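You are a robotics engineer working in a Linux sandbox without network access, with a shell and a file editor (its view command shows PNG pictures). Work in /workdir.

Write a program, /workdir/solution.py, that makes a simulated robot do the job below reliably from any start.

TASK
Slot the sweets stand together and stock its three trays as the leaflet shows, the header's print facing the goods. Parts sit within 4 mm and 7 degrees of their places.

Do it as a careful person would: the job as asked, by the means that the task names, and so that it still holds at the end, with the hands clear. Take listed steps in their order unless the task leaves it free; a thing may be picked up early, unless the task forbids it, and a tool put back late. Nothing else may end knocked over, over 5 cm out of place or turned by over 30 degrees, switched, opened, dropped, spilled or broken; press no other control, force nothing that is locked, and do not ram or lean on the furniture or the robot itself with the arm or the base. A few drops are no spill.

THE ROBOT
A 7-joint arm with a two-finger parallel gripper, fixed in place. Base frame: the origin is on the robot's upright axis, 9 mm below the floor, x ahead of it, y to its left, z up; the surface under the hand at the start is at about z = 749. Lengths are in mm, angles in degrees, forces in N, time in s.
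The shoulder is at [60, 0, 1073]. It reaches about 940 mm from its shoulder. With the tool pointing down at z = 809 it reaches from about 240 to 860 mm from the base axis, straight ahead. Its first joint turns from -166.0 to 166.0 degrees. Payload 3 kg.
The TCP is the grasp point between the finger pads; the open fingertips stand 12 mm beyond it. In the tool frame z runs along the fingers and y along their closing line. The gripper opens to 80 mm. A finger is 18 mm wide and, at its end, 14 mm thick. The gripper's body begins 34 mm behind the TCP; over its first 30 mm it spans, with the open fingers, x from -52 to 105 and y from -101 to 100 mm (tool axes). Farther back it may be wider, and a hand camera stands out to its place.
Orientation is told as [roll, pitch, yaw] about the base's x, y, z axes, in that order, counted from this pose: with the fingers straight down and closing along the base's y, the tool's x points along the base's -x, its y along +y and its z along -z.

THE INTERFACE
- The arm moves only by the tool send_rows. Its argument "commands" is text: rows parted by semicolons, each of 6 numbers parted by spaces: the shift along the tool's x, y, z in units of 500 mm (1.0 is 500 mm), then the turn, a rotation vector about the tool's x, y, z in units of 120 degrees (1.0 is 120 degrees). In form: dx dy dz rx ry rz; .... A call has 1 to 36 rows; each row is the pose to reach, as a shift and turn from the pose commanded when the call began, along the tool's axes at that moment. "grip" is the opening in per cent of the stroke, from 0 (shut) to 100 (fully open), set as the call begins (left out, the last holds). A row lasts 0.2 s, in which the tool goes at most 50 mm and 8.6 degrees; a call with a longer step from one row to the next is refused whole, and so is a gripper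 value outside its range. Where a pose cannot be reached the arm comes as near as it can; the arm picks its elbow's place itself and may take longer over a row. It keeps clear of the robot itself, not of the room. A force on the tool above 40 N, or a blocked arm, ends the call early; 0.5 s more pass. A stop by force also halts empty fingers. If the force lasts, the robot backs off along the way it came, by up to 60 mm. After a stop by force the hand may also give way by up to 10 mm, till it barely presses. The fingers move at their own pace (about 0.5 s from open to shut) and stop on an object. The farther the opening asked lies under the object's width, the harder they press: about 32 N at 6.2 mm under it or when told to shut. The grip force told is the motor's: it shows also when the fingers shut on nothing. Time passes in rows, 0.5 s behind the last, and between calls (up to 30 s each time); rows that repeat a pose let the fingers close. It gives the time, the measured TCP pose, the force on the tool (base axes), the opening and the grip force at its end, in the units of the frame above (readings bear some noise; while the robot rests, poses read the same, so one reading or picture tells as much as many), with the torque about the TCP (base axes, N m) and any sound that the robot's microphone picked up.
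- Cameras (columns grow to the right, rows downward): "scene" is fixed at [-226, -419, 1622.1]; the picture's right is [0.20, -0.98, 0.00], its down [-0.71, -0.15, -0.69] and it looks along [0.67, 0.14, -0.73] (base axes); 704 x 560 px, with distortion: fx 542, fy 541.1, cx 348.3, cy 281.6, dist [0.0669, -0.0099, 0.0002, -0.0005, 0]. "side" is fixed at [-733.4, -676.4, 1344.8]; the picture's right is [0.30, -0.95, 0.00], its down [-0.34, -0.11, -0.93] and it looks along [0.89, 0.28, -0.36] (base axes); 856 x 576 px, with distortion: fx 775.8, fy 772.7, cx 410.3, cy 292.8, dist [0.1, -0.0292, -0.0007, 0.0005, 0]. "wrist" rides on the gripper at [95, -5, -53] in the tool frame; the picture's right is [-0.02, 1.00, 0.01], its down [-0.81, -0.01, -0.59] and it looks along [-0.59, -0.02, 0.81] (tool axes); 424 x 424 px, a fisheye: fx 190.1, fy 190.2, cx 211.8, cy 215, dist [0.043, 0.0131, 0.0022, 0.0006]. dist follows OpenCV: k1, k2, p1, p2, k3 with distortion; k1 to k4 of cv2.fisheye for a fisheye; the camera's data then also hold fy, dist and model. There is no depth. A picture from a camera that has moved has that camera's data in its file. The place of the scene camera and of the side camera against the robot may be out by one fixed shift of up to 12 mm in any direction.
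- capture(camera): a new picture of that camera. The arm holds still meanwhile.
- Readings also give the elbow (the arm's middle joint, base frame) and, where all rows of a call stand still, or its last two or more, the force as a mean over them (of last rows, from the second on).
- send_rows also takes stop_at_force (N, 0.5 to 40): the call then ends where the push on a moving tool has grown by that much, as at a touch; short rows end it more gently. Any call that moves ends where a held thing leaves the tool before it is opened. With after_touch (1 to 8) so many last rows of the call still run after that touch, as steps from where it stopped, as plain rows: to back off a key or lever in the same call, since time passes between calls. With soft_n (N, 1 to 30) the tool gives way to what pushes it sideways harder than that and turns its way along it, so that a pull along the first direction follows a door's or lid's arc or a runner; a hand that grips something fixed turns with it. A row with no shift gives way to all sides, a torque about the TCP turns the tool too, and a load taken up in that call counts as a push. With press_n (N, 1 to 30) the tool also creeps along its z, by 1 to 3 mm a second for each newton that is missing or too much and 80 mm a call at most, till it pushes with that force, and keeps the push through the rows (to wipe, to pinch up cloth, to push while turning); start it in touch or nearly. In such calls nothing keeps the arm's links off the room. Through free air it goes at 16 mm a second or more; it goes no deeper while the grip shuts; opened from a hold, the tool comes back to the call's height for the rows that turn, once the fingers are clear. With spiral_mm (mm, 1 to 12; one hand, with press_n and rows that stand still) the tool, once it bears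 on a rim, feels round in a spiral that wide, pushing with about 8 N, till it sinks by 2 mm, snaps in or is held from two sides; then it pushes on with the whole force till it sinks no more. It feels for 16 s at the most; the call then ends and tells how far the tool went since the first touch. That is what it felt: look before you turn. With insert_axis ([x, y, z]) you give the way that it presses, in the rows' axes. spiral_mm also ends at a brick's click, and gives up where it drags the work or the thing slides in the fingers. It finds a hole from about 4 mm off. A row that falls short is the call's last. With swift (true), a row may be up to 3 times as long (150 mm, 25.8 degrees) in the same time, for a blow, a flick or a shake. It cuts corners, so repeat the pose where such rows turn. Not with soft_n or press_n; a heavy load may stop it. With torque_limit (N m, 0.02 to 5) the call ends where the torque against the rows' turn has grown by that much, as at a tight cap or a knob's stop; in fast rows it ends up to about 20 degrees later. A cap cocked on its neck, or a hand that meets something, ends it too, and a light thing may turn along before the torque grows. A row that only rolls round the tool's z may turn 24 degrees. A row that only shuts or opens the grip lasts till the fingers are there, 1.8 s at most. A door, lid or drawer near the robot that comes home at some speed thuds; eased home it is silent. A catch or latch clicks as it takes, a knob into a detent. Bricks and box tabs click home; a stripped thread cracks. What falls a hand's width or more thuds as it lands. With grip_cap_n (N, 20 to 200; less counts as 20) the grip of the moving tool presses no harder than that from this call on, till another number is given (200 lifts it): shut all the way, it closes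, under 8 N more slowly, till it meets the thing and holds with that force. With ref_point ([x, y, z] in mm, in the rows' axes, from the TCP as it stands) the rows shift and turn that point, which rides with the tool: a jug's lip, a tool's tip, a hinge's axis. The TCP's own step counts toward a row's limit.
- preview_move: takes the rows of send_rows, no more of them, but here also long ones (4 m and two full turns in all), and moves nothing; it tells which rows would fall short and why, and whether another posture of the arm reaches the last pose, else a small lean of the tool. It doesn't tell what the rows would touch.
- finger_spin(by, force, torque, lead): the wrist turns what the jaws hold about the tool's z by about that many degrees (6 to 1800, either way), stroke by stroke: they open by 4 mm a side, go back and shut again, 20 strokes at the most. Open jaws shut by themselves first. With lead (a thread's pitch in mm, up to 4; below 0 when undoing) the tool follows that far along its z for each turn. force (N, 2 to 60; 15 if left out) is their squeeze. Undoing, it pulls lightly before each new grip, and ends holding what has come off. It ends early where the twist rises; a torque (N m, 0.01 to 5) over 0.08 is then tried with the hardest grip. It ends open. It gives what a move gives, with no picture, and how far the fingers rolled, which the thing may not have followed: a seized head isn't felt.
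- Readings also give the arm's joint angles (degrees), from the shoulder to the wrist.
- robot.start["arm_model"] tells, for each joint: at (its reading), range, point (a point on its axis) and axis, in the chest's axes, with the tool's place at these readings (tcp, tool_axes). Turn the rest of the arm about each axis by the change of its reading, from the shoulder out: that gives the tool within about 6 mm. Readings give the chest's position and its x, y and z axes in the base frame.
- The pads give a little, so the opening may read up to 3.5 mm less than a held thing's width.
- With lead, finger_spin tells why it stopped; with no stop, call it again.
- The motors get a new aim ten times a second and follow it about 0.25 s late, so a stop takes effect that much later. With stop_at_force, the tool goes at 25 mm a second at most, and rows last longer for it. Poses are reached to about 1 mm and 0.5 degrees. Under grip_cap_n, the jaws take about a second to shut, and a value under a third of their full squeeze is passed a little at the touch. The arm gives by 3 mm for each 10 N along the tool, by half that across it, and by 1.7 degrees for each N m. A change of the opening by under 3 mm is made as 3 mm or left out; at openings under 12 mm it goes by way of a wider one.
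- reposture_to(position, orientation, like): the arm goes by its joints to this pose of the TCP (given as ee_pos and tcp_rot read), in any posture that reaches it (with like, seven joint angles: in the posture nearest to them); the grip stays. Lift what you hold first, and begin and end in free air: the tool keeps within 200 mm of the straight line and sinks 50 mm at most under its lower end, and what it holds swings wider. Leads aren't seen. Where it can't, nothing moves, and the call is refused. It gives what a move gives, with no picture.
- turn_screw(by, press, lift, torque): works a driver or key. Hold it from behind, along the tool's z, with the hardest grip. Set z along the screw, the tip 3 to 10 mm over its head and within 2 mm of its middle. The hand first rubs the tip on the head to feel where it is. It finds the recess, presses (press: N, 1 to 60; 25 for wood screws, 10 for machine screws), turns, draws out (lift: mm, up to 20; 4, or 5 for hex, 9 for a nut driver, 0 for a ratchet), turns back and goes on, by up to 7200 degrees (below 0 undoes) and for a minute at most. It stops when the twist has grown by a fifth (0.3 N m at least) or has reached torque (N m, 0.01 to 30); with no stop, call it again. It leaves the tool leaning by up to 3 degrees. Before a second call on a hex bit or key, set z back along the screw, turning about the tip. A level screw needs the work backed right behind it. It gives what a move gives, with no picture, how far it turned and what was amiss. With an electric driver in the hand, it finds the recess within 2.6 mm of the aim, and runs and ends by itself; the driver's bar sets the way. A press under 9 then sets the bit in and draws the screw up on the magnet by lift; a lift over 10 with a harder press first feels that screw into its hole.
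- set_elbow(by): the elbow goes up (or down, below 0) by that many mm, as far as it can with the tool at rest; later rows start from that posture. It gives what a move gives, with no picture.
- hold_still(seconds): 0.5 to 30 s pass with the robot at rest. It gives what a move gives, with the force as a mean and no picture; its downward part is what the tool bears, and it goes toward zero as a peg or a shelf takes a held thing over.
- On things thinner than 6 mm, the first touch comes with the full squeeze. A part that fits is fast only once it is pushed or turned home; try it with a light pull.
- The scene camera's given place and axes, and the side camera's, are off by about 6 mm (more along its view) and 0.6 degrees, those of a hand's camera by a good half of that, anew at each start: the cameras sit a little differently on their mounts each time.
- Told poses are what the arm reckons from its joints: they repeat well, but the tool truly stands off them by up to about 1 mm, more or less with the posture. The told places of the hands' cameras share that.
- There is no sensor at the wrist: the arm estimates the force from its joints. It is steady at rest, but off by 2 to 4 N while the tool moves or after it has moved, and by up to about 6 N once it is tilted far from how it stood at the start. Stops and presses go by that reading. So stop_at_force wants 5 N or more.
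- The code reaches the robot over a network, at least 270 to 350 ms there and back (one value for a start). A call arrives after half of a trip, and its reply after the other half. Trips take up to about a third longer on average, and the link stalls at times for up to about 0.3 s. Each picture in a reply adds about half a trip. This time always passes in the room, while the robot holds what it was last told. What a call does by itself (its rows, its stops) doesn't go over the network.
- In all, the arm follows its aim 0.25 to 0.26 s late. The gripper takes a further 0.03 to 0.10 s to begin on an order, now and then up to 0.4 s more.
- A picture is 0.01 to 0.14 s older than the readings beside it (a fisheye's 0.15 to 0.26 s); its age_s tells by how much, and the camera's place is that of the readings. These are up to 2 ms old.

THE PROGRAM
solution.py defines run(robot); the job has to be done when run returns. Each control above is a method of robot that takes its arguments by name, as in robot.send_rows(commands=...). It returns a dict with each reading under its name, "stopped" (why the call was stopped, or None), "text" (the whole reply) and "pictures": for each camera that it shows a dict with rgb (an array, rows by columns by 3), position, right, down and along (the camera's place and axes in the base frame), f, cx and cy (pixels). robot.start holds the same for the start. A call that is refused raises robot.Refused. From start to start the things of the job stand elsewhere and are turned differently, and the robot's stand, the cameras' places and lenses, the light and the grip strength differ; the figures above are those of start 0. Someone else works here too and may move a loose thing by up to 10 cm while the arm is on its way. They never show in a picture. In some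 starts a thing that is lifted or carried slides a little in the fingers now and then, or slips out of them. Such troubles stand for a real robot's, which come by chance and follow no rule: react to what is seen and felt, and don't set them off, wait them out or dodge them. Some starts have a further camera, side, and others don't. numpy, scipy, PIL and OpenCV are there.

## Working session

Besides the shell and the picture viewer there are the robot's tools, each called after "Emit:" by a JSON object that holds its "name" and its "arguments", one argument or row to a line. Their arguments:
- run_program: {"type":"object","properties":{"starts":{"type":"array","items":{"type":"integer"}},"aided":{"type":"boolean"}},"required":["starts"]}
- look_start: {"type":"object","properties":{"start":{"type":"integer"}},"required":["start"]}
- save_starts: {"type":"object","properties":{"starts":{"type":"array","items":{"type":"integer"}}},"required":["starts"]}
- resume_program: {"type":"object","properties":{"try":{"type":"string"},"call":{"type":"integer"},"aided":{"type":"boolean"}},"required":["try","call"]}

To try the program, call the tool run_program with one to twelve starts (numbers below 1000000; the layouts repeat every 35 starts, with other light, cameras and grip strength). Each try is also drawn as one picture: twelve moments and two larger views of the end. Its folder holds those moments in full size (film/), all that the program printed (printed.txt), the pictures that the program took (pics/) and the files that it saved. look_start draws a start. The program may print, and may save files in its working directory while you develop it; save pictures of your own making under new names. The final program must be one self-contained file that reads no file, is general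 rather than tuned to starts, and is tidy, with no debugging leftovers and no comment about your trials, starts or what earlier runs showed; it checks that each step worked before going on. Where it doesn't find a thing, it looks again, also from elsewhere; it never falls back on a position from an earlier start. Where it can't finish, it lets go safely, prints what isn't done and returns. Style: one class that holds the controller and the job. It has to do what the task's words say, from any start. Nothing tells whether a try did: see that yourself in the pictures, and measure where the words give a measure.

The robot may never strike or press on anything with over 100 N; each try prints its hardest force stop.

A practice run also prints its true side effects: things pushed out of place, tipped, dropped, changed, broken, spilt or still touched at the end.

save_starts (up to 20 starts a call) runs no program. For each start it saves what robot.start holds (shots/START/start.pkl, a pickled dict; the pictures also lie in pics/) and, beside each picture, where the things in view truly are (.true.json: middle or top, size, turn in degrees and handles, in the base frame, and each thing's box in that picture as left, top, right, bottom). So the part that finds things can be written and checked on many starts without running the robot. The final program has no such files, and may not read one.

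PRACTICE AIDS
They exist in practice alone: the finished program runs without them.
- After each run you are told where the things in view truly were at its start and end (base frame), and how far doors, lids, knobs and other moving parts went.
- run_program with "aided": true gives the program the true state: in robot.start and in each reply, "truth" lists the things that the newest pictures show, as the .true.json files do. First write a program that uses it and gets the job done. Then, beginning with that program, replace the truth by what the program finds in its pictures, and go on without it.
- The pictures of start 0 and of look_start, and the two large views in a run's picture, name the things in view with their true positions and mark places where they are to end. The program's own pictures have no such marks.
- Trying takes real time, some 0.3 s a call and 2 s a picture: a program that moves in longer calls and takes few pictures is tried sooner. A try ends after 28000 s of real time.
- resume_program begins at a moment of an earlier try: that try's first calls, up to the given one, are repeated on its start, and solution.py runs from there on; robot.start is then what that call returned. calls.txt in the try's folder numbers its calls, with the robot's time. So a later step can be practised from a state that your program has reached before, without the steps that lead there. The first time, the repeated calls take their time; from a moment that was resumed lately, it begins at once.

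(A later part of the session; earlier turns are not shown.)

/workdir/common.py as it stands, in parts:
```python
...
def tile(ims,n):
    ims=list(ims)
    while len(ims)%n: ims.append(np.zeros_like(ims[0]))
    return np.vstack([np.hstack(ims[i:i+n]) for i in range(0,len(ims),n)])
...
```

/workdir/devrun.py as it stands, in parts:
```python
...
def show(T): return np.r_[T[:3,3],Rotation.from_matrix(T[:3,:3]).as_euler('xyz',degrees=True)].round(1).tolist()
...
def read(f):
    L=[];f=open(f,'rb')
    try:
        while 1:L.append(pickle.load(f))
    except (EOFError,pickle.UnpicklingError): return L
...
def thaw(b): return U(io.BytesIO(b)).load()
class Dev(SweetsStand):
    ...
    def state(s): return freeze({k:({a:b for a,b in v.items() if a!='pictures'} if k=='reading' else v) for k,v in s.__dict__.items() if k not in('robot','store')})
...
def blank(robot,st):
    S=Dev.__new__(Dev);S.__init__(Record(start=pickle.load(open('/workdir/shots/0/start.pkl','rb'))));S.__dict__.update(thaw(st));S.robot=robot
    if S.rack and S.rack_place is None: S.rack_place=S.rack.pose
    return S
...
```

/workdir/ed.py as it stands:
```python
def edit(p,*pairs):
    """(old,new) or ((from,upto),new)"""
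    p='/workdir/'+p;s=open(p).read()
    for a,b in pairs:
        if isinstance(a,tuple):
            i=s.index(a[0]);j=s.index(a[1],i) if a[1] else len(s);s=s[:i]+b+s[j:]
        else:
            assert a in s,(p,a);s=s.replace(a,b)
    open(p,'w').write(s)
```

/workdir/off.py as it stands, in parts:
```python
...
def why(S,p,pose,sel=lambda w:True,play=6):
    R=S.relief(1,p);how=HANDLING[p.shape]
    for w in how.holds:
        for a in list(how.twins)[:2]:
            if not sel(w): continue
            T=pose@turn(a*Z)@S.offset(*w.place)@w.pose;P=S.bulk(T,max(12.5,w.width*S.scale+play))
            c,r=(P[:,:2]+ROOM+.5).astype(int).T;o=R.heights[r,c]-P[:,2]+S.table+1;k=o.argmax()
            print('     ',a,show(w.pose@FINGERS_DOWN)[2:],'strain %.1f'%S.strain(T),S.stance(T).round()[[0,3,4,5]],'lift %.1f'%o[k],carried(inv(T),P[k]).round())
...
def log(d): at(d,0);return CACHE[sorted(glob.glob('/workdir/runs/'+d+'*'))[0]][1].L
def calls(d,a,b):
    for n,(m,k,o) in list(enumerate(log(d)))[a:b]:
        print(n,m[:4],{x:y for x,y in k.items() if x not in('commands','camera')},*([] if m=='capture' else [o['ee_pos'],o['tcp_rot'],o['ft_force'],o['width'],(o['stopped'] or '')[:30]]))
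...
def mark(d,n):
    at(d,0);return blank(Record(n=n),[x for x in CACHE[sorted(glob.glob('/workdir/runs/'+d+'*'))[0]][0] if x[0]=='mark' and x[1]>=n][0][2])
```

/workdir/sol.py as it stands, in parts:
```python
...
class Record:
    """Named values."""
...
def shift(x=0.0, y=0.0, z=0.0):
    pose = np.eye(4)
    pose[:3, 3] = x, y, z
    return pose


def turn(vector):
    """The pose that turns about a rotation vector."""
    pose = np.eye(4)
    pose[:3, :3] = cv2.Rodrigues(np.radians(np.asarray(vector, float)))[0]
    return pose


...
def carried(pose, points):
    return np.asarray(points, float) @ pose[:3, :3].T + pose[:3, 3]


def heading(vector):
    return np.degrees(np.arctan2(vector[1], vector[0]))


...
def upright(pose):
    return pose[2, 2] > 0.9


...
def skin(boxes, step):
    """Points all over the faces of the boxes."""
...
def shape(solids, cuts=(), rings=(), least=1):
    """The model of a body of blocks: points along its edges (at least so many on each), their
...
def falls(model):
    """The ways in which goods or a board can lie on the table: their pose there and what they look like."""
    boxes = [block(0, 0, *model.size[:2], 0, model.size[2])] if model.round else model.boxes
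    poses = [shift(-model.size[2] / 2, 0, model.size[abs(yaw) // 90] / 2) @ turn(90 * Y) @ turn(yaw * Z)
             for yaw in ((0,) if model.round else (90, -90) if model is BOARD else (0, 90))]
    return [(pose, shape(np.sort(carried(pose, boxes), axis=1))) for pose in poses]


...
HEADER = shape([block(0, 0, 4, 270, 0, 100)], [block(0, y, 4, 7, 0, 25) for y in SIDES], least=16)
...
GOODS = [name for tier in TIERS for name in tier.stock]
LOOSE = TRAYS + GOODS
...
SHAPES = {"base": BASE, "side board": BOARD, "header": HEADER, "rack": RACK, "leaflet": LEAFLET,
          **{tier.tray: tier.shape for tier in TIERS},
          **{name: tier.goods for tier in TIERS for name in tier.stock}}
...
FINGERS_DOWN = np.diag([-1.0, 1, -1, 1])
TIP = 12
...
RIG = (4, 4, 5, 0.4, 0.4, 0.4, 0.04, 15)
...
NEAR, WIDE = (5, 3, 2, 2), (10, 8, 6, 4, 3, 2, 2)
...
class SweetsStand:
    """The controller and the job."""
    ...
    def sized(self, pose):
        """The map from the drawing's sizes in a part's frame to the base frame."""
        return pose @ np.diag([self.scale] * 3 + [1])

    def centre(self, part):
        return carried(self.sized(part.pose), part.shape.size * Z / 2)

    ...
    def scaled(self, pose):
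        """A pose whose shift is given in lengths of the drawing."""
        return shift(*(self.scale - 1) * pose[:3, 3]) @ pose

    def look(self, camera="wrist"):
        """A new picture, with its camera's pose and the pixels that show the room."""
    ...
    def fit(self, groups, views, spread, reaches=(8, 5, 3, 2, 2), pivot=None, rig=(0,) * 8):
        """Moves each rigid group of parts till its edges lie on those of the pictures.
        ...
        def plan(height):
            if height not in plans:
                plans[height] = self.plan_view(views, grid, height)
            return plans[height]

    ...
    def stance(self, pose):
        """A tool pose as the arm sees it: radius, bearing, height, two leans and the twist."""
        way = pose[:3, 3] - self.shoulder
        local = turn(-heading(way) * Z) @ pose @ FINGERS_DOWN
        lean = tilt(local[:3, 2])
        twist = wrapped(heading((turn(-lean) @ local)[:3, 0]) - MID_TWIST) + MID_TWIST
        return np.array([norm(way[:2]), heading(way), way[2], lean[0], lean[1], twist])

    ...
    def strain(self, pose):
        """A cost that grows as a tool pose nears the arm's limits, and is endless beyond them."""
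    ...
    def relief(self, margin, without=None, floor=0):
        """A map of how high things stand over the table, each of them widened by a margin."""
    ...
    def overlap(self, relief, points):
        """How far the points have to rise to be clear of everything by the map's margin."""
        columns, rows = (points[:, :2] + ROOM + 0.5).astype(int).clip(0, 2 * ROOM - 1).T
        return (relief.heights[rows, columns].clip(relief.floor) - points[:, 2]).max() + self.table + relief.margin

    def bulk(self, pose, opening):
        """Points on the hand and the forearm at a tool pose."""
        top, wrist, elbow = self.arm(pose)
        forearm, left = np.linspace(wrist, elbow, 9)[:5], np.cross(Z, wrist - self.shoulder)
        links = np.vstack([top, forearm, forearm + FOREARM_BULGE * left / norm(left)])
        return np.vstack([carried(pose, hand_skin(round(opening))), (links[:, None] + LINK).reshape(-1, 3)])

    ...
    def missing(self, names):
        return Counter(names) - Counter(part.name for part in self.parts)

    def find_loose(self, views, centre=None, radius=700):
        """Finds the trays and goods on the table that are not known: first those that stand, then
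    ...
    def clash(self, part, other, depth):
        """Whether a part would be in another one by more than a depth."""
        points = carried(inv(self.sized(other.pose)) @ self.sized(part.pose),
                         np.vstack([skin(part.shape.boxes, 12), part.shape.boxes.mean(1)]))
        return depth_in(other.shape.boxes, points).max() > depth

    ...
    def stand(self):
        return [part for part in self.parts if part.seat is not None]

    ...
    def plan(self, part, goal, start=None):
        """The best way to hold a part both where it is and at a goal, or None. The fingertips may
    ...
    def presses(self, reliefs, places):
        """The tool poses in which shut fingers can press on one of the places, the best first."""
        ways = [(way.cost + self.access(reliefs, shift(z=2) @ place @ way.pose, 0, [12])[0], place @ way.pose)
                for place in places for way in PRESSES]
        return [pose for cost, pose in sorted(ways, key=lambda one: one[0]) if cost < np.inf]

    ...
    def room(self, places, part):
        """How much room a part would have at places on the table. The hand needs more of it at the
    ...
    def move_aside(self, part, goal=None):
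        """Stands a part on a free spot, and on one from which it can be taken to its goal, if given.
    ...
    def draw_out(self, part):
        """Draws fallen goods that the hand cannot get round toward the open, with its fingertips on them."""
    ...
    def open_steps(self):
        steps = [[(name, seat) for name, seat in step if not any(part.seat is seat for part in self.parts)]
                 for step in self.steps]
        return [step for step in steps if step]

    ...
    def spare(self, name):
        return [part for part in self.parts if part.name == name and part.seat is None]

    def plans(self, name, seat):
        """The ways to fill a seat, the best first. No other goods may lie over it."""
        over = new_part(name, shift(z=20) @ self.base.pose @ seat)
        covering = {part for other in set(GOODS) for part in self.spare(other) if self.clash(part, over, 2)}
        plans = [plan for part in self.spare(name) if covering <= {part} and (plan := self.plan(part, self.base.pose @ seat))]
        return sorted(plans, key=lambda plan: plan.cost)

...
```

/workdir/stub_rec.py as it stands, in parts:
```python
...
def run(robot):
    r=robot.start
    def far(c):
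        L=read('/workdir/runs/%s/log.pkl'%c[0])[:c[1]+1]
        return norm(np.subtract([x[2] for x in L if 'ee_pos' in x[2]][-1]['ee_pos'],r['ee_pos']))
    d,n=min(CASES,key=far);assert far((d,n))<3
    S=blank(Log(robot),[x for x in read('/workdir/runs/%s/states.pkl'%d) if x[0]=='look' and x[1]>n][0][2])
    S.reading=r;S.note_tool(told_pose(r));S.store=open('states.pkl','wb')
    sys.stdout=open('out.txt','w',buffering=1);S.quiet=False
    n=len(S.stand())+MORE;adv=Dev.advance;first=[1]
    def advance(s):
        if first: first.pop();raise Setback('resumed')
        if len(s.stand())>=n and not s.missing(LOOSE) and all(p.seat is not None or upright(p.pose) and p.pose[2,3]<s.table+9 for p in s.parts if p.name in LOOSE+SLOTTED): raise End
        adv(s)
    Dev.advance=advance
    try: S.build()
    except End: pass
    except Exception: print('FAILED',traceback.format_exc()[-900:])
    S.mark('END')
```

View /workdir/v/a.png

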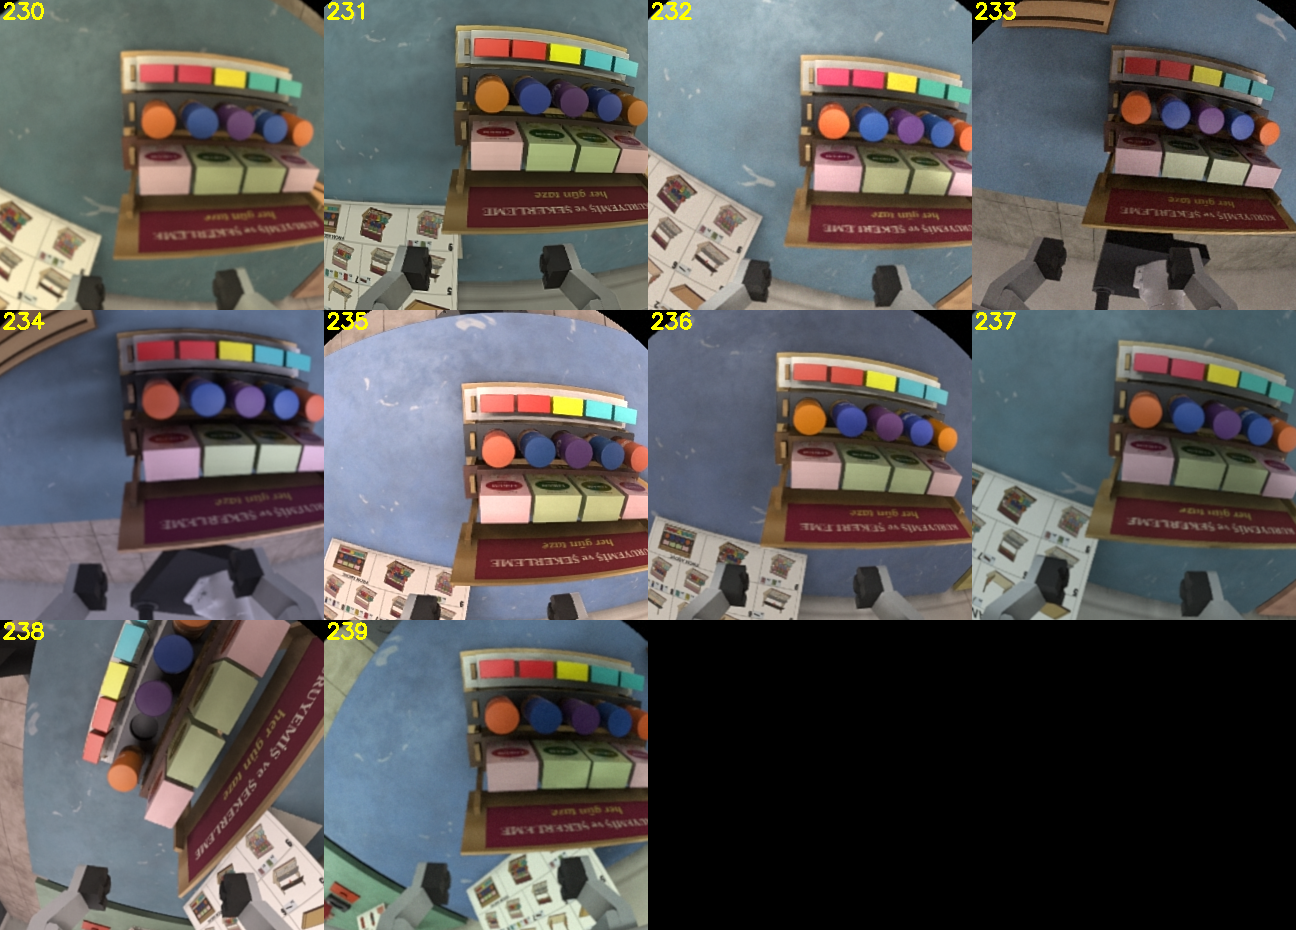

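```bash
cd /workdir && cp final.py /tmp/final_058.py && ls -d runs/*/states.pkl | sed 's/runs\///; s/\/states.pkl//' | tr '\n' ' '; echo; cat runs/058_start238/pics/460_wrist.json | head -c 600; echo; ls runs/058_start238/pics | grep png | awk -F_ '$1>380 && $1<490' | tr '\n' ' '; cat stub_full.py; grep -n "def draw_out" -A32 src/f_handle.py | grep -n print
```

```text
006_start0 006_start1 006_start2 006_start32 007_start2 008_start2 009_start1 009_start3 009_start4 009_start5 012_start1 012_start3 012_start4 012_start5 013_start4 014_start4 015_start1 015_start4 015_start5 016_start4 016_start5 016_start7 016_start8 017_start4 018_start10 018_start11 018_start12 018_start4 018_start8 018_start9 019_start10 019_start11 019_start13 019_start14 019_start15 019_start8 020_start13 021_start14 022_start16 022_start17 022_start18 022_start19 022_start20 022_start21 022_start22 022_start23 022_start24 022_start25 024_start16 025_start18 026_start26 026_start27 026_start28 026_start29 026_start30 026_start31 026_start32 026_start33 026_start34 027_start33 029_start175 029_start178 029_start179 029_start183 029_start184 030_start185 030_start186 030_start187 030_start188 030_start189 030_start190 030_start210 030_start213 030_start218 030_start219 031_start213 032_start213 033_start218 034_start16 034_start17 034_start20 034_start28 035_start17 035_start20 035_start23 036_start18 036_start19 036_start25 036_start26 037_start20 037_start23 037_start3 037_start8 038_start3 039_start23 040_start20 041_start11 041_start14 041_start2 041_start21 041_start27 041_start5 042_start11 043_start11 044_start11 045_start31 046_start14 047_start11 048_start31 049_start185 050_start33 051_start27 052_start2 053_start5 055_start2 056_start2 057_start220 057_start221 057_start222 057_start223 057_start224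 057_start225 057_start226 057_start227 057_start228 057_start229 
{"position": [626.2, 614.1, 902.7], "right": [0.1603, -0.9841, -0.0767], "down": [-0.6786, -0.1664, 0.7154], "along": [-0.7167, -0.0627, -0.6945], "f": 201.9, "cx": 204.6, "cy": 212.1, "fy": 202.0, "dist": [0.0227, 0.0116, 0.0038, 0.0008], "model": "fisheye", "age_s": 0.24}
381_wrist.png 387_wrist.png 390_wrist.png 395_wrist.png 400_wrist.png 406_wrist.png 409_wrist.png 414_wrist.png 419_wrist.png 421_wrist.png 428_wrist.png 431_wrist.png 436_wrist.png 440_wrist.png 447_wrist.png 450_wrist.png 455_wrist.png 460_wrist.png 468_wrist.png 471_wrist.png 474_wrist.png 479_wrist.png 488_wrist.png import sys; sys.path.insert(0,'/workdir')
from devrun import *
def run(robot):
    S=begin(robot)
    sys.stdout=open('out.txt','w',buffering=1)
    try:
        S.run();S.mark('END')
    except Exception: print('FAILED',traceback.format_exc()[-900:])
20:396-            print("   out", self.stance(pose).round(), way[:2, 3].round(), room.max().round())
```

```bash
cd /workdir && python3 - <<'E'
import cv2,json
from common import tile
ims=[]
for n in (414,419,421,428,431,436,440,447,450,455,460,468):
    im=cv2.imread('runs/058_start238/pics/%d_wrist.png'%n);im=cv2.resize(im,(320,320));cv2.putText(im,str(n),(2,18),0,.7,(0,255,255),2);ims.append(im)
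    j=json.load(open('runs/058_start238/pics/%d_wrist.json'%n));print(n,j['position'],j['along'])
cv2.imwrite('v/a.png',tile(ims,4))
E
grep -c capture runs/058_start238/calls.txt; ls runs/058_start238/pics | grep -c wrist.png; grep capture runs/058_start238/calls.txt | awk '{print $1}' > /tmp/a; ls runs/058_start238/pics | grep wrist.png | sort -n | tail -n +2 | cut -d_ -f1 > /tmp/b; paste -d: /tmp/a /tmp/b | awk -F: '$2>380 && $2<560' | tr '\n' ' '
```

```text
414 [267.3, 420.5, 956.7] [0.4179, 0.4637, -0.7812]
419 [690.7, 321.7, 913.7] [-0.7154, 0.0625, -0.696]
421 [692.4, 319.7, 884.3] [-0.7151, 0.0626, -0.6961]
428 [256.3, 458.9, 938.1] [0.7166, -0.0051, -0.6974]
431 [255.9, 458.8, 921.7] [0.7126, -0.0127, -0.7015]
436 [256.0, 459.5, 949.3] [0.7131, -0.0127, -0.701]
440 [457.3, 118.0, 886.1] [0.692, 0.1821, -0.6986]
447 [287.2, 429.3, 937.7] [0.7158, -0.0126, -0.6981]
450 [287.7, 428.2, 921.7] [0.7159, -0.0125, -0.6981]
455 [287.6, 428.0, 952.3] [0.714, -0.0067, -0.7001]
460 [626.2, 614.1, 902.7] [-0.7167, -0.0627, -0.6945]
468 [604.2, 535.4, 1067.8] [-0.4425, 0.4266, -0.7889]
161
162
336:381 342:387 345:390 350:395 354:400 360:406 363:409 368:414 372:419 374:421 381:428 384:431 389:436 393:440 399:447 402:450 407:455 412:460 419:468 422:471 425:474 430:479 438:488 441:491 444:494 447:497 450:500 454:504 458:508 464:515 467:518 472:523 476:527 479:530 482:533 486:537 489:541 492:544 496:548 499:551 502:554 506:558 
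```

View /workdir/v/a.png

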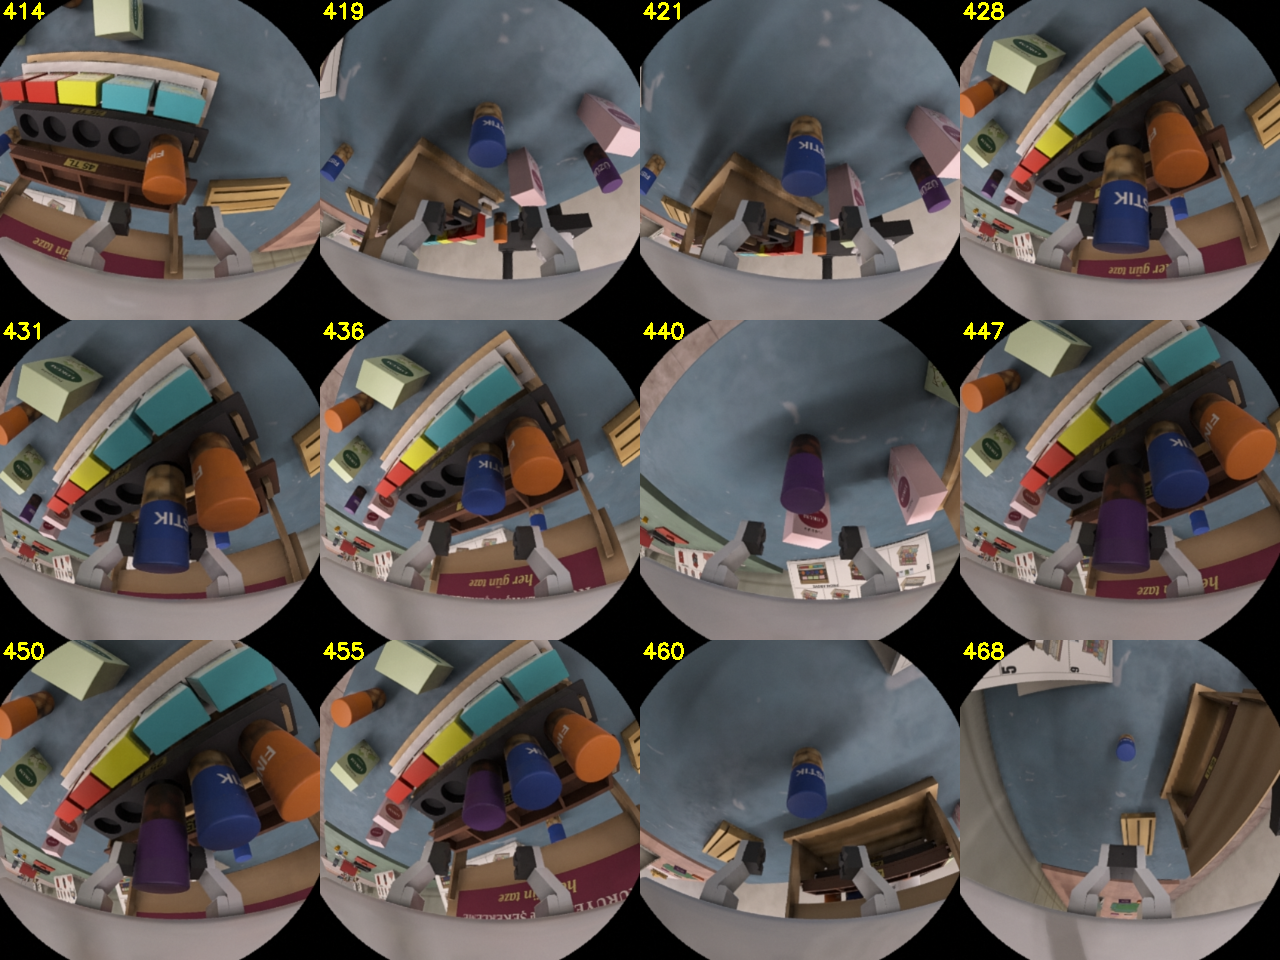

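```bash
cd /workdir && python3 - <<'E'
import cv2,json
from common import tile
ims=[]
for n in (479,488,491,494,497,500,504,527):
    im=cv2.imread('runs/058_start238/pics/%d_wrist.png'%n);im=cv2.resize(im,(320,320));cv2.putText(im,str(n),(2,18),0,.7,(0,255,255),2);ims.append(im)
cv2.imwrite('v/a.png',tile(ims,4))
E
grep -n "^== " runs/026_start28/out.txt | tr '\n' ';' | cut -c1-900
```

```text
2:== surveyed @41 t=112 cpu=44;7:== side board @51 t=140 cpu=50;16:== side board @83 t=211 cpu=53;25:== white tray @116 t=287 cpu=57;32:== black tray @143 t=342 cpu=61;41:== brown tray @170 t=395 cpu=66;50:== header @197 t=448 cpu=72;74:== mint pack @245 t=565 cpu=80;80:== mint pack @263 t=605 cpu=82;87:== lemon pack @281 t=645 cpu=84;95:== cherry pack @304 t=694 cpu=86;101:== cherry pack @322 t=734 cpu=88;107:== hazelnut tube @340 t=768 cpu=90;114:== peanut tube @359 t=812 cpu=92;121:== raisin tube @378 t=859 cpu=99;127:== peanut tube @397 t=900 cpu=103;134:== hazelnut tube @415 t=941 cpu=108;140:== rose pack @433 t=982 cpu=111;146:== pistachio pack @451 t=1020 cpu=113;152:== pistachio pack @469 t=1061 cpu=116;159:== pistachio pack @488 t=1104 cpu=118;164:== pistachio pack @503 t=1142 cpu=119;187:== END @529 t=1207 cpu=126;
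```

View /workdir/v/a.png

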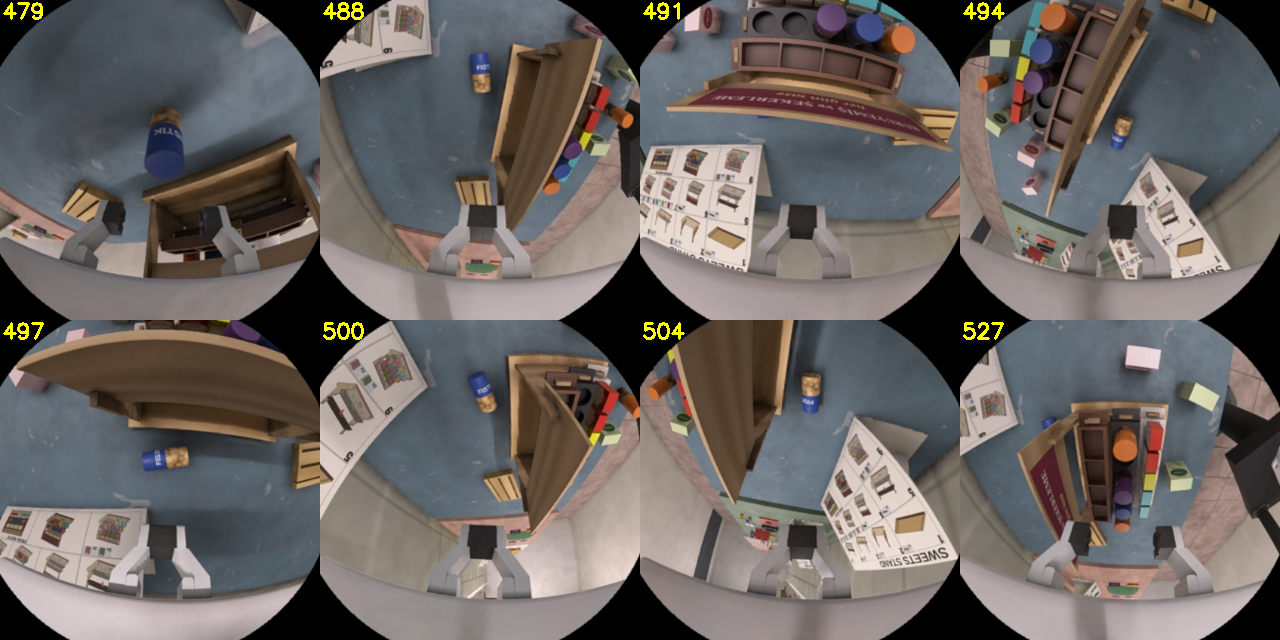

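```bash
cd /workdir && cat > t35.py <<'E'
from off import *
import json
def view(S,d,n):
    lens=json.load(open('runs/%s/pics/%03d_wrist.json'%(d,n)));lens['rgb']=cv2.imread('runs/%s/pics/%03d_wrist.png'%(d,n))[...,::-1]
    S.robot=Record(n=n,capture=lambda camera:{'pictures':{'wrist':lens}});return S.look()
def make():
    S=mark('026_start28',397);d='058_start238'
    V=[view(S,d,n) for n in (488,491,494,497,500,504)]
    old=S.scale
    print(S.fit([S.stand()],V,(10,10,0,0,0,3),WIDE,rig=RIG),S.scale,old,S.table,show(S.base.pose))
    print(S.fit([[S.leaflet]],V,(15,15,15,2,4,2),WIDE))
    print(S.fit([[S.rack]],V,(15,15,0,0,0,8),WIDE))
    S.parts=[p for p in S.parts if p.seat is not None or p.name not in GOODS]
    S.find_top=lambda p:None
    S.find_loose(V+[view(S,d,n) for n in (440,419)]);del S.find_top
    return S,V
if __name__=='__main__':
    S,V=make();open('s238.pkl','wb').write(S.state())
    p=S.spare('peanut tube')[0];print(show(inv(S.base.pose)@p.pose),(inv(S.base.pose)@p.pose)[:3,2].round(2))
    why(S,p,p.pose,lambda w:w.cost>=15 and abs(w.pose[2,2])<.9 and w.place[2]<50) if 0 else None
    print(S.plan(p,p.pose))
    points = carried(S.sized(p.pose), skin(p.shape.boxes, 6))
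    top = shift(*points.mean(0)[:2], points[:, 2].max()) @ turn(heading(p.pose[:3, 2]) * Z)
    R=[S.relief(m,p) for m in (1,3,7)]
    print(len(S.presses(R,[top@shift(x) for x in (0,18,-18)])),S.area.find_simplex(top[:2,3]))
    out=[]
    for x in (0,25,-25):
      for yaw in range(0,360,15):
        for lean in range(-60,61,12):
          for roll in (-30,-20,-10,0,10,20,30):
            T=shift(z=2)@top@shift(x)@turn(yaw*Z)@turn(lean*Y)@turn(roll*X)@FINGERS_DOWN@shift(z=-TIP-3)
            if S.strain(T)<np.inf and S.strain(shift(z=65)@T)<np.inf: out.append((round(S.overlap(R[0],S.bulk(T,12.5))),x,yaw,lean,roll,S.stance(T).round()[[0,3,4,5]].tolist(),round(S.strain(T),1)))
    for o in sorted(out)[:15]: print(o)
    print(sum(o[0]<=0 for o in out))
E
python3 t35.py
```

```text
[0.25497288] 0.9859340263505212 0.9647984899101789 745.4237475168247 [397.8, 454.8, 744.8, 0.0, 0.0, -138.4]
[0.54156914]
[0.34725309]
FOUND False [('peanut tube', [201.2, 441.7, 762.3, -131.9, 90.0, 0.0])]
[155.8, -120.8, 17.5, 89.7, 90.0, 0.0] [ 0.01 -1.    0.  ]
<sol.Record object at 0x7fb2b1c2a150>
143 8
(-37, 0, 15, 0, 0, [484.0, -0.0, 0.0, 71.0], np.float64(0.9))
(-37, 0, 30, 0, 0, [484.0, -0.0, 0.0, 86.0], np.float64(0.9))
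(-37, 0, 90, 0, 0, [484.0, -0.0, 0.0, 146.0], np.float64(1.2))
(-37, 0, 105, 0, 0, [484.0, -0.0, 0.0, 161.0], np.float64(1.3))
(-37, 0, 195, 0, 0, [484.0, -0.0, 0.0, -109.0], np.float64(2.3))
(-37, 0, 210, 0, 0, [484.0, -0.0, 0.0, -94.0], np.float64(1.0))
(-37, 0, 225, 0, 0, [484.0, -0.0, 0.0, -79.0], np.float64(0.9))
(-37, 0, 240, 0, 0, [484.0, -0.0, 0.0, -64.0], np.float64(0.8))
(-37, 0, 255, 0, 0, [484.0, -0.0, 0.0, -49.0], np.float64(0.8))
(-37, 0, 270, 0, 0, [484.0, -0.0, 0.0, -34.0], np.float64(0.7))
(-37, 0, 285, 0, 0, [484.0, -0.0, 0.0, -19.0], np.float64(0.6))
(-37, 25, 15, 0, 0, [498.0, -0.0, 0.0, 68.0], np.float64(0.8))
(-37, 25, 30, 0, 0, [498.0, -0.0, 0.0, 83.0], np.float64(0.9))
(-37, 25, 75, 0, 0, [498.0, -0.0, 0.0, 128.0], np.float64(1.1))
(-37, 25, 90, 0, 0, [498.0, -0.0, 0.0, 143.0], np.float64(1.2))
1012
```

```bash
cd /workdir && python3 - <<'E'
from ed import edit
edit('t35.py',("    old=S.scale\n","    old=S.scale\n    B=shift(394.5,443,S.table)@turn(44*Z)\n    for p in S.stand(): p.pose=B@p.seat\n"))
E
python3 t35.py
```

```text
[0.88915419] 0.9658378670103469 0.9647984899101789 740.5779643076788 [393.8, 442.1, 740.6, 0.0, 0.0, 44.3]
[0.91375755]
[0.86231313]
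FOUND False [('pistachio pack', [283.0, 358.4, 740.6, 0.0, 0.0, 143.7]), ('hazelnut tube', [315.3, 273.5, 740.6, 0.0, 0.0, -0.0]), ('rose pack', [620.4, 181.7, 740.6, 0.0, 0.0, -4.3]), ('rose pack', [516.8, 262.8, 740.6, 0.0, 0.0, 128.6]), ('pistachio pack', [406.8, 227.2, 740.6, 0.0, 0.0, 120.3])]Traceback (most recent call last):
  File "/workdir/t35.py", line 21, in <module>
    p=S.spare('peanut tube')[0];print(show(inv(S.base.pose)@p.pose),(inv(S.base.pose)@p.pose)[:3,2].round(2))
      ~~~~~~~~~~~~~~~~~~~~~~^^^
IndexError: list index out of range
```

```bash
cd /workdir && python3 - <<'E'
from ed import edit
edit('t35.py',("    S.find_loose(V+[","    print(S.missing(LOOSE));S.find_loose(V[:3],np.array([530,597,S.table]),300)\n    S.find_loose(V+["))
E
python3 t35.py
```

```text
[0.88915419] 0.9658378670103469 0.9647984899101789 740.5779643076788 [393.8, 442.1, 740.6, 0.0, 0.0, 44.3]
[0.91375755]
[0.86231313]
Counter({'rose pack': 2, 'pistachio pack': 2, 'hazelnut tube': 1, 'peanut tube': 1})
FOUND False [('pistachio pack', [282.9, 358.5, 740.6, 0.0, 0.0, 143.5]), ('peanut tube', [579.8, 473.3, 757.1, -146.0, 90.0, 0.0])]
FOUND True [('hazelnut tube', [315.3, 273.5, 740.6, 0.0, 0.0, -0.0]), ('rose pack', [620.4, 181.7, 740.6, 0.0, 0.0, -4.3]), ('rose pack', [516.8, 262.8, 740.6, 0.0, 0.0, 128.6]), ('pistachio pack', [406.8, 227.2, 740.6, 0.0, 0.0, 120.3])]
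[155.0, -107.6, 16.5, -101.7, 90.0, 0.0] [-0.2   0.98  0.  ]
None
0 12
(-10, -25, 195, 60, 20, [702.0, 62.0, 6.0, -73.0], np.float64(11.1))
(-8, -25, 180, 60, 0, [703.0, 58.0, 14.0, -76.0], np.float64(8.6))
(-6, -25, 210, 60, 30, [703.0, 63.0, 11.0, -64.0], np.float64(6.0))
(4, 0, 300, 12, 20, [701.0, 8.0, 22.0, 39.0], np.float64(2.1))
(7, 25, 75, -24, -10, [697.0, 13.0, 23.0, 172.0], np.float64(3.0))
(10, -25, 15, -12, 20, [706.0, 1.0, 23.0, 120.0], np.float64(5.0))
(10, -25, 195, 12, -20, [706.0, 1.0, 23.0, -60.0], np.float64(4.7))
(10, -25, 315, 12, 20, [706.0, 1.0, 23.0, 56.0], np.float64(4.7))
(10, 0, 30, -12, 20, [701.0, -4.0, 23.0, 133.0], np.float64(2.9))
(10, 0, 210, 12, -20, [701.0, -4.0, 23.0, -47.0], np.float64(2.5))
(10, 25, 75, -24, 0, [697.0, 3.0, 24.0, 174.0], np.float64(3.1))
(11, 0, 60, -24, 0, [701.0, 8.0, 23.0, 161.0], np.float64(3.2))
(11, 0, 105, -12, -20, [700.0, 13.0, 19.0, 204.0], np.float64(10.7))
(11, 25, 105, -24, 0, [697.0, -10.0, 22.0, 203.0], np.float64(8.4))
(13, -25, 30, -12, 10, [704.0, 2.0, 15.0, 134.0], np.float64(1.4))
3
```

```bash
cd /workdir && cat > t36.py <<'E'
from off import *
import devrun
rows=[]
for d in sorted(glob.glob('runs/0[1235]*_start*/log.pkl')):
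    d=d.split('/')[1]
    if d[:3] not in('018','019','022','026','030','057'): continue
    if 'slipped' not in open('runs/%s/out.txt'%d).read(): continue
    L=read('runs/%s/log.pkl'%d);st=read('runs/%s/states.pkl'%d)
    for n,(m,k,o) in enumerate(L):
        if 'left the tool' in o.get('text',''):
            try:
                g=max(i for i in range(n) if L[i][1].get('grip')==0);p0=np.array(L[g][2]['ee_pos']);p1=np.array(o['ee_pos'])
                a=thaw([x for x in st if x[1]<n][-1][2]);part=min((p for p in a['parts']),key=lambda p:norm(p.pose[:2,3]-p0[:2]))
                b=thaw([x for x in st if x[1]>n and x[0]=='mark'][0][2])
                new=[p for p in b['parts'] if p.name==part.name and not any(q is not part and q.name==p.name and norm((q.pose-p.pose)[:3,3])<6 for q in a['parts'])]
                c=carried(new[0].pose,new[0].shape.size*Z/2) if new else np.full(3,np.nan)
                print(d[:3],d[9:],part.name[:8],'calls',n-g,'dt %.1f'%(o['t']-L[g][2]['t']),'tool',(p1-p0).round(),'lands',(c-p0)[:2].round(),'z',round(c[2]-b['table']) if new else None,'up',new and round(new[0].pose[2,2],1))
            except Exception as e: print(d,n,'?',str(e)[:30])
E
python3 t36.py
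```

```text
018 8 black tr calls 2 dt 3.6 tool [ 29. -14.  89.] lands [25.  4.] z 10 up 1.0
018 8 rose pac calls 2 dt 5.6 tool [-48.  56.  90.] lands [ 7. 50.] z 38 up 1.0
018_start8 430 ? list index out of range
019 13 rose pac calls 2 dt 5.4 tool [-156.  190.   89.] lands [nan nan] z None up []
019 14 mint pac calls 2 dt 6.0 tool [-94. 285. 203.] lands [-0. -0.] z 30 up 1.0
019 8 pistachi calls 1 dt 1.7 tool [ 0. -0. 24.] lands [-1. -1.] z 38 up 1.0
022 21 raisin t calls 2 dt 6.6 tool [-50. 286.  90.] lands [-79. 215.] z 16 up -0.0
022 21 hazelnut calls 2 dt 4.5 tool [ 45. 105.  91.] lands [56. 15.] z 16 up 0.0
022 21 pistachi calls 2 dt 3.8 tool [-17. -15.  88.] lands [ 18. -48.] z 16 up -0.0
022 21 pistachi calls 1 dt 2.2 tool [-0.  0. 25.] lands [-1.  6.] z 38 up 1.0
022 24 side boa calls 2 dt 3.5 tool [ 0. -9. 85.] lands [ 14. -16.] z 95 up 1.0
022 24 hazelnut calls 2 dt 5.6 tool [-184.  130.  206.] lands [-232.   55.] z 17 up 0.0
026 27 white tr calls 2 dt 3.7 tool [13.  4. 88.] lands [1. 2.] z 10 up 1.0
026 27 cherry p calls 2 dt 3.9 tool [-24.  18.  88.] lands [-10. -54.] z 19 up 0.0
026 33 brown tr calls 2 dt 3.8 tool [ 16. -38. 162.] lands [ 30. -14.] z 10 up 1.0
030 185 peanut t calls 2 dt 3.1 tool [-0. -0. 34.] lands [ 2. -4.] z 38 up 1.0
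030 187 header calls 2 dt 3.5 tool [-10. -33.  83.] lands [ 16. -32.] z 73 up 1.0
030 188 lemon pa calls 1 dt 1.9 tool [ 0.  0. 25.] lands [-0. -1.] z 30 up 1.0
030 188 rose pac calls 1 dt 2.2 tool [ 0. -0. 25.] lands [-5. -3.] z 38 up 1.0
030 189 mint pac calls 2 dt 4.4 tool [-18. 109.  90.] lands [-6. 59.] z 30 up 1.0
030 219 mint pac calls 2 dt 3.7 tool [-16.  58.  88.] lands [-1.  8.] z 30 up 1.0
057 223 raisin t calls 2 dt 4.4 tool [-34.  71.  89.] lands [-58.  -1.] z 16 up -0.0
057 228 pistachi calls 2 dt 3.7 tool [-1.  8. 89.] lands [9. 2.] z 38 up 1.0
057 228 rose pac calls 1 dt 2.1 tool [  0. -25.  88.] lands [43. 45.] z 15 up 0.0
```

```bash
cd /workdir && cat > t37.py <<'E'
import os;os.environ['OMP_NUM_THREADS']=os.environ['OPENBLAS_NUM_THREADS']='1'
from off import *
import contextlib,io,multiprocessing as mp
cv2.setNumThreads(1)
class Act(BaseException): pass
def dry(S):
    def act(*a,**k): raise Act(a)
    S.pick=S.set_fingers=act
def verdict(S,p,seat):
    dry(S)
    with contextlib.redirect_stdout(io.StringIO()):
        if S.plan(p,S.base.pose@seat): return 'direct'
        for nm,f in (('aside',lambda:SweetsStand.move_aside(S,p,S.base.pose@seat)),('draw',lambda:S.draw_out(p))):
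            try: f()
            except Act: return nm
        n=len(S.parts);S.parts=[q for q in S.parts if q is p or q.seat is not None or q.name not in GOODS]
        if len(S.parts)<n and verdict(S,p,seat)!='NONE': return 'cleared'
    return 'NONE'
def one(d):
    rnd=np.random.default_rng(int(d.split('start')[1]));out=[]
    for x in read('runs/%s/states.pkl'%d):
        if x[0]!='mark': continue
        S=blank(Record(n=0),x[2]);st=S.open_steps() if S.steps else []
        if not st or st[0][0][0] not in GOODS: continue
        name,seat=st[0][0];pl=S.plans(name,seat)
        if not pl or not upright(pl[0].part.pose): continue
        k=S.parts.index(pl[0].part);home=pl[0].part.pose;room=S.room(home[None,:2,3],pl[0].part)[0]
        for rep in range(2):
            S=blank(Record(n=0),x[2]);p=S.parts[k];seat=S.open_steps()[0][0][1];way=(S.base.pose@seat-home)[:2,3]
            for _ in range(30):
                c=home[:2,3]+rnd.normal(size=2)*40+(rnd.random()<.25)*rnd.random()*way/norm(way)*min(250,norm(way))
                F=falls(p.shape);p.pose=shift(*c,S.table)@turn(rnd.uniform(0,360)*Z)@S.scaled(F[0 if rnd.random()<.8 else -1][0])
                if not any(S.clash(p,q,0) for q in S.parts if q is not p): break
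            else: continue
            t=time.time();out.append((d,x[1],k,p.name,home,p.pose,verdict(S,p,seat),time.time()-t))
    return out
if __name__=='__main__':
    D=[f.split('/')[1] for f in sorted(glob.glob('runs/*/states.pkl')) if f[5:8] in('022','026','030','057')]
    with mp.Pool(2) as P_: R=sum(P_.map(one,D,1),[])
    pickle.dump(R,open('falls.pkl','wb'));print(Counter(r[6] for r in R))
E
time python3 t37.py
```

```text
Still running in the background as job /tmp/bash_jobs.1000/7486df31c804 (pid 16611).
```

```bash
ps aux --sort=-%cpu | head -5 | cut -c1-140; cat /tmp/bash_jobs.1000/7486df31c804/stdout /tmp/bash_jobs.1000/7486df31c804/stderr | tail
```

```text
USER       PID %CPU %MEM    VSZ   RSS TTY      STAT START   TIME COMMAND
root         1  0.3  0.3  67852 15136 ?        S<Ll Jan04   5:04 /process_api --firecracker-init --addr 0.0.0.0:2024 --max-ws-buffer-size 32
```

```bash
cd /workdir && cat /tmp/bash_jobs.1000/7486df31c804/stdout && cat > t38.py <<'E'
from t37 import *
R=pickle.load(open('falls.pkl','rb'));ST={}
def load(r):
    if r[0] not in ST: ST[r[0]]={x[1]:x[2] for x in read('runs/%s/states.pkl'%r[0]) if x[0]=='mark'}
    S=blank(Record(n=0),ST[r[0]][r[1]]);p=S.parts[r[2]];p.pose=r[5];return S,p,S.open_steps()[0][0][1]
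def feats(S,c):
    def g(p): return (carried(S.sized(p.pose),skin(p.shape.boxes,15))-S.shoulder)[:,:2]
    c=c[:2]-S.shoulder[:2];q=lambda P:cKDTree(P).query(c)[0]
    h=[p for p in S.parts if p.shape is HEADER][0]
    return norm(c),q(g(S.base)),q(np.vstack([f*g(S.base) for f in(1,1.3,1.6)])),q(g(S.leaflet)),q(np.vstack([f*g(h) for f in np.arange(1,2,.05)]))
if __name__=='__main__':
    F=[]
    for r in R:
        S,p,_=load(r);F.append(feats(S,r[4][:3,3])+feats(S,S.centre(p))+(S.area.find_simplex(S.centre(p)[:2])>=0,))
    F=np.array(F);pickle.dump(F,open('feats.pkl','wb'));bad=np.array([r[6]=='NONE' for r in R]);dr=np.array([r[6]=='draw' for r in R])
    for k,(nm,b) in enumerate([('radius',[0,300,400,500,600,700,750,800,999]),('base',[0,30,60,90,120,160,220,999]),('shadow',[0,20,50,80,120,160,220,999]),('leaflet',[0,60,100,150,200,300,999]),('hshadow',[0,20,50,80,120,160,220,999])]):
        for o in (0,5): print(nm,'home' if o==0 else 'land',' '.join('<%d:%d+%d/%d'%(hi,bad[m].sum(),dr[m].sum(),m.sum()) for lo,hi in zip(b,b[1:]) for m in [(F[:,k+o]>=lo)&(F[:,k+o]<hi)]))
    print('outside area',bad[F[:,10]==0].sum(),(F[:,10]==0).sum())
    print(Counter(r[3].split()[1]+str(SHAPES[r[3]].size[1]) for r in R if r[6]=='NONE'))
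    print({v:round(np.mean([r[7] for r in R if r[6]==v]),1) for v in set(r[6] for r in R)})
E
python3 t38.py
```

```text
Counter({'aside': 777, 'draw': 183, 'direct': 43, 'cleared': 25, 'NONE': 16})
radius home <300:1+3/8 <400:0+9/104 <500:0+25/204 <600:0+53/262 <700:1+54/298 <750:12+25/100 <800:1+12/60 <999:1+2/8
radius land <300:1+2/11 <400:0+12/118 <500:0+23/203 <600:0+55/271 <700:2+57/271 <750:9+19/109 <800:1+13/44 <999:3+2/17
base home <30:0+0/0 <60:2+14/64 <90:6+25/134 <120:6+26/116 <160:0+22/110 <220:0+39/178 <999:2+57/442
base land <30:0+2/7 <60:4+33/98 <90:7+28/118 <120:0+16/116 <160:3+33/128 <220:0+25/181 <999:2+46/396
shadow home <20:10+17/70 <50:3+9/42 <80:0+26/100 <120:1+25/142 <160:0+29/112 <220:0+32/188 <999:2+45/390
shadow land <20:12+23/73 <50:1+28/75 <80:0+30/115 <120:0+21/128 <160:1+25/125 <220:1+20/165 <999:1+36/363
leaflet home <60:2+7/12 <100:5+14/42 <150:3+28/120 <200:1+26/100 <300:4+52/270 <999:1+56/500
leaflet land <60:4+9/21 <100:2+18/52 <150:3+19/81 <200:2+23/119 <300:4+61/291 <999:1+53/480
hshadow home <20:9+13/58 <50:4+8/18 <80:0+13/24 <120:0+24/76 <160:0+25/82 <220:0+29/210 <999:3+71/576
hshadow land <20:12+17/65 <50:0+13/22 <80:1+24/49 <120:0+23/81 <160:0+20/88 <220:1+35/186 <999:2+51/553
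outside area 2 222
Counter({'tube34.2': 9, 'pack39.1': 5, 'pack50.0': 2})
{'direct': np.float64(0.6), 'aside': np.float64(13.3), 'cleared': np.float64(8.3), 'NONE': np.float64(1.5), 'draw': np.float64(2.2)}
```

```bash
cd /workdir && cat > pp.py <<'E'
"""camera places of an unaided run's pictures, with call numbers"""
import sys,glob,json
d=glob.glob('runs/'+sys.argv[1])[0];a,b=map(int,sys.argv[2:4])
C=[int(l.split()[0]) for l in open(d+'/calls.txt') if 'capture' in l]
N=sorted(int(f.split('/')[-1].split('_')[0]) for f in glob.glob(d+'/pics/*_wrist.png'))[1:]
print(' | '.join('%d/%d %s'%(c,n,' '.join('%d'%v for v in json.load(open(d+'/pics/%03d_wrist.json'%n))['position'])) for c,n in zip(C,N) if a<=c<=b))
E
python3 pp.py 058_start230 280 400; echo; python3 pp.py 058_start234 330 460
```

```text
281/323 364 525 1053 | 289/331 162 472 1082 | 292/334 329 384 1082 | 296/339 467 221 889 | 302/345 126 386 901 | 309/352 263 449 1063 | 312/356 148 374 1063 | 315/359 70 456 1062 | 318/362 473 221 864 | 324/368 163 471 1082 | 327/371 329 383 1081 | 331/376 467 219 889 | 335/380 602 160 1063 | 338/383 469 200 1063 | 341/386 482 312 1063 | 345/390 462 217 890 | 352/398 206 552 900 | 355/401 209 552 884 | 358/404 209 554 881 | 361/407 209 553 881 | 366/412 205 549 913 | 370/417 458 101 890 | 376/423 288 407 913 | 379/426 288 408 898 | 384/431 286 408 928 | 389/436 456 436 889 | 396/444 326 388 954 | 399/447 325 388 899

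332/375 629 175 895 | 338/382 638 239 917 | 341/385 640 238 902 | 346/390 637 235 926 | 350/394 654 69 872 | 356/400 622 267 896 | 363/408 626 275 1063 | 366/411 503 301 1063 | 369/414 506 401 1064 | 373/418 654 70 836 | 379/425 594 296 1086 | 382/428 496 462 1085 | 386/432 654 71 868 | 392/438 621 267 934 | 395/441 623 267 876 | 400/447 619 266 907 | 406/453 558 101 891 | 414/461 622 32 1063 | 417/464 518 100 1063 | 420/468 559 193 1064 | 424/472 535 131 905 | 430/478 590 321 969 | 433/481 591 321 910 | 438/486 588 320 942 | 442/490 646 102 891 | 448/497 571 354 957 | 451/500 572 353 899 | 456/505 570 351 930 | 460/509 568 419 894
```

```bash
cd /workdir && cat > pv.py <<'E'
import cv2,sys,glob
from common import tile
ims=[]
for a in sys.argv[1:]:
    if '_' in a: d=a;continue
    im=cv2.imread('runs/%s/pics/%03d_wrist.png'%(d,int(a)))[70:370,62:362].copy();cv2.putText(im,d[-3:]+' '+a,(2,18),0,.6,(0,255,255),2);ims.append(im)
cv2.imwrite('v/a.png',tile(ims,4))
E
python3 pv.py 058_start230 339 345 362 398 058_start234 394 400 418 438
```

```text
(no output)
```

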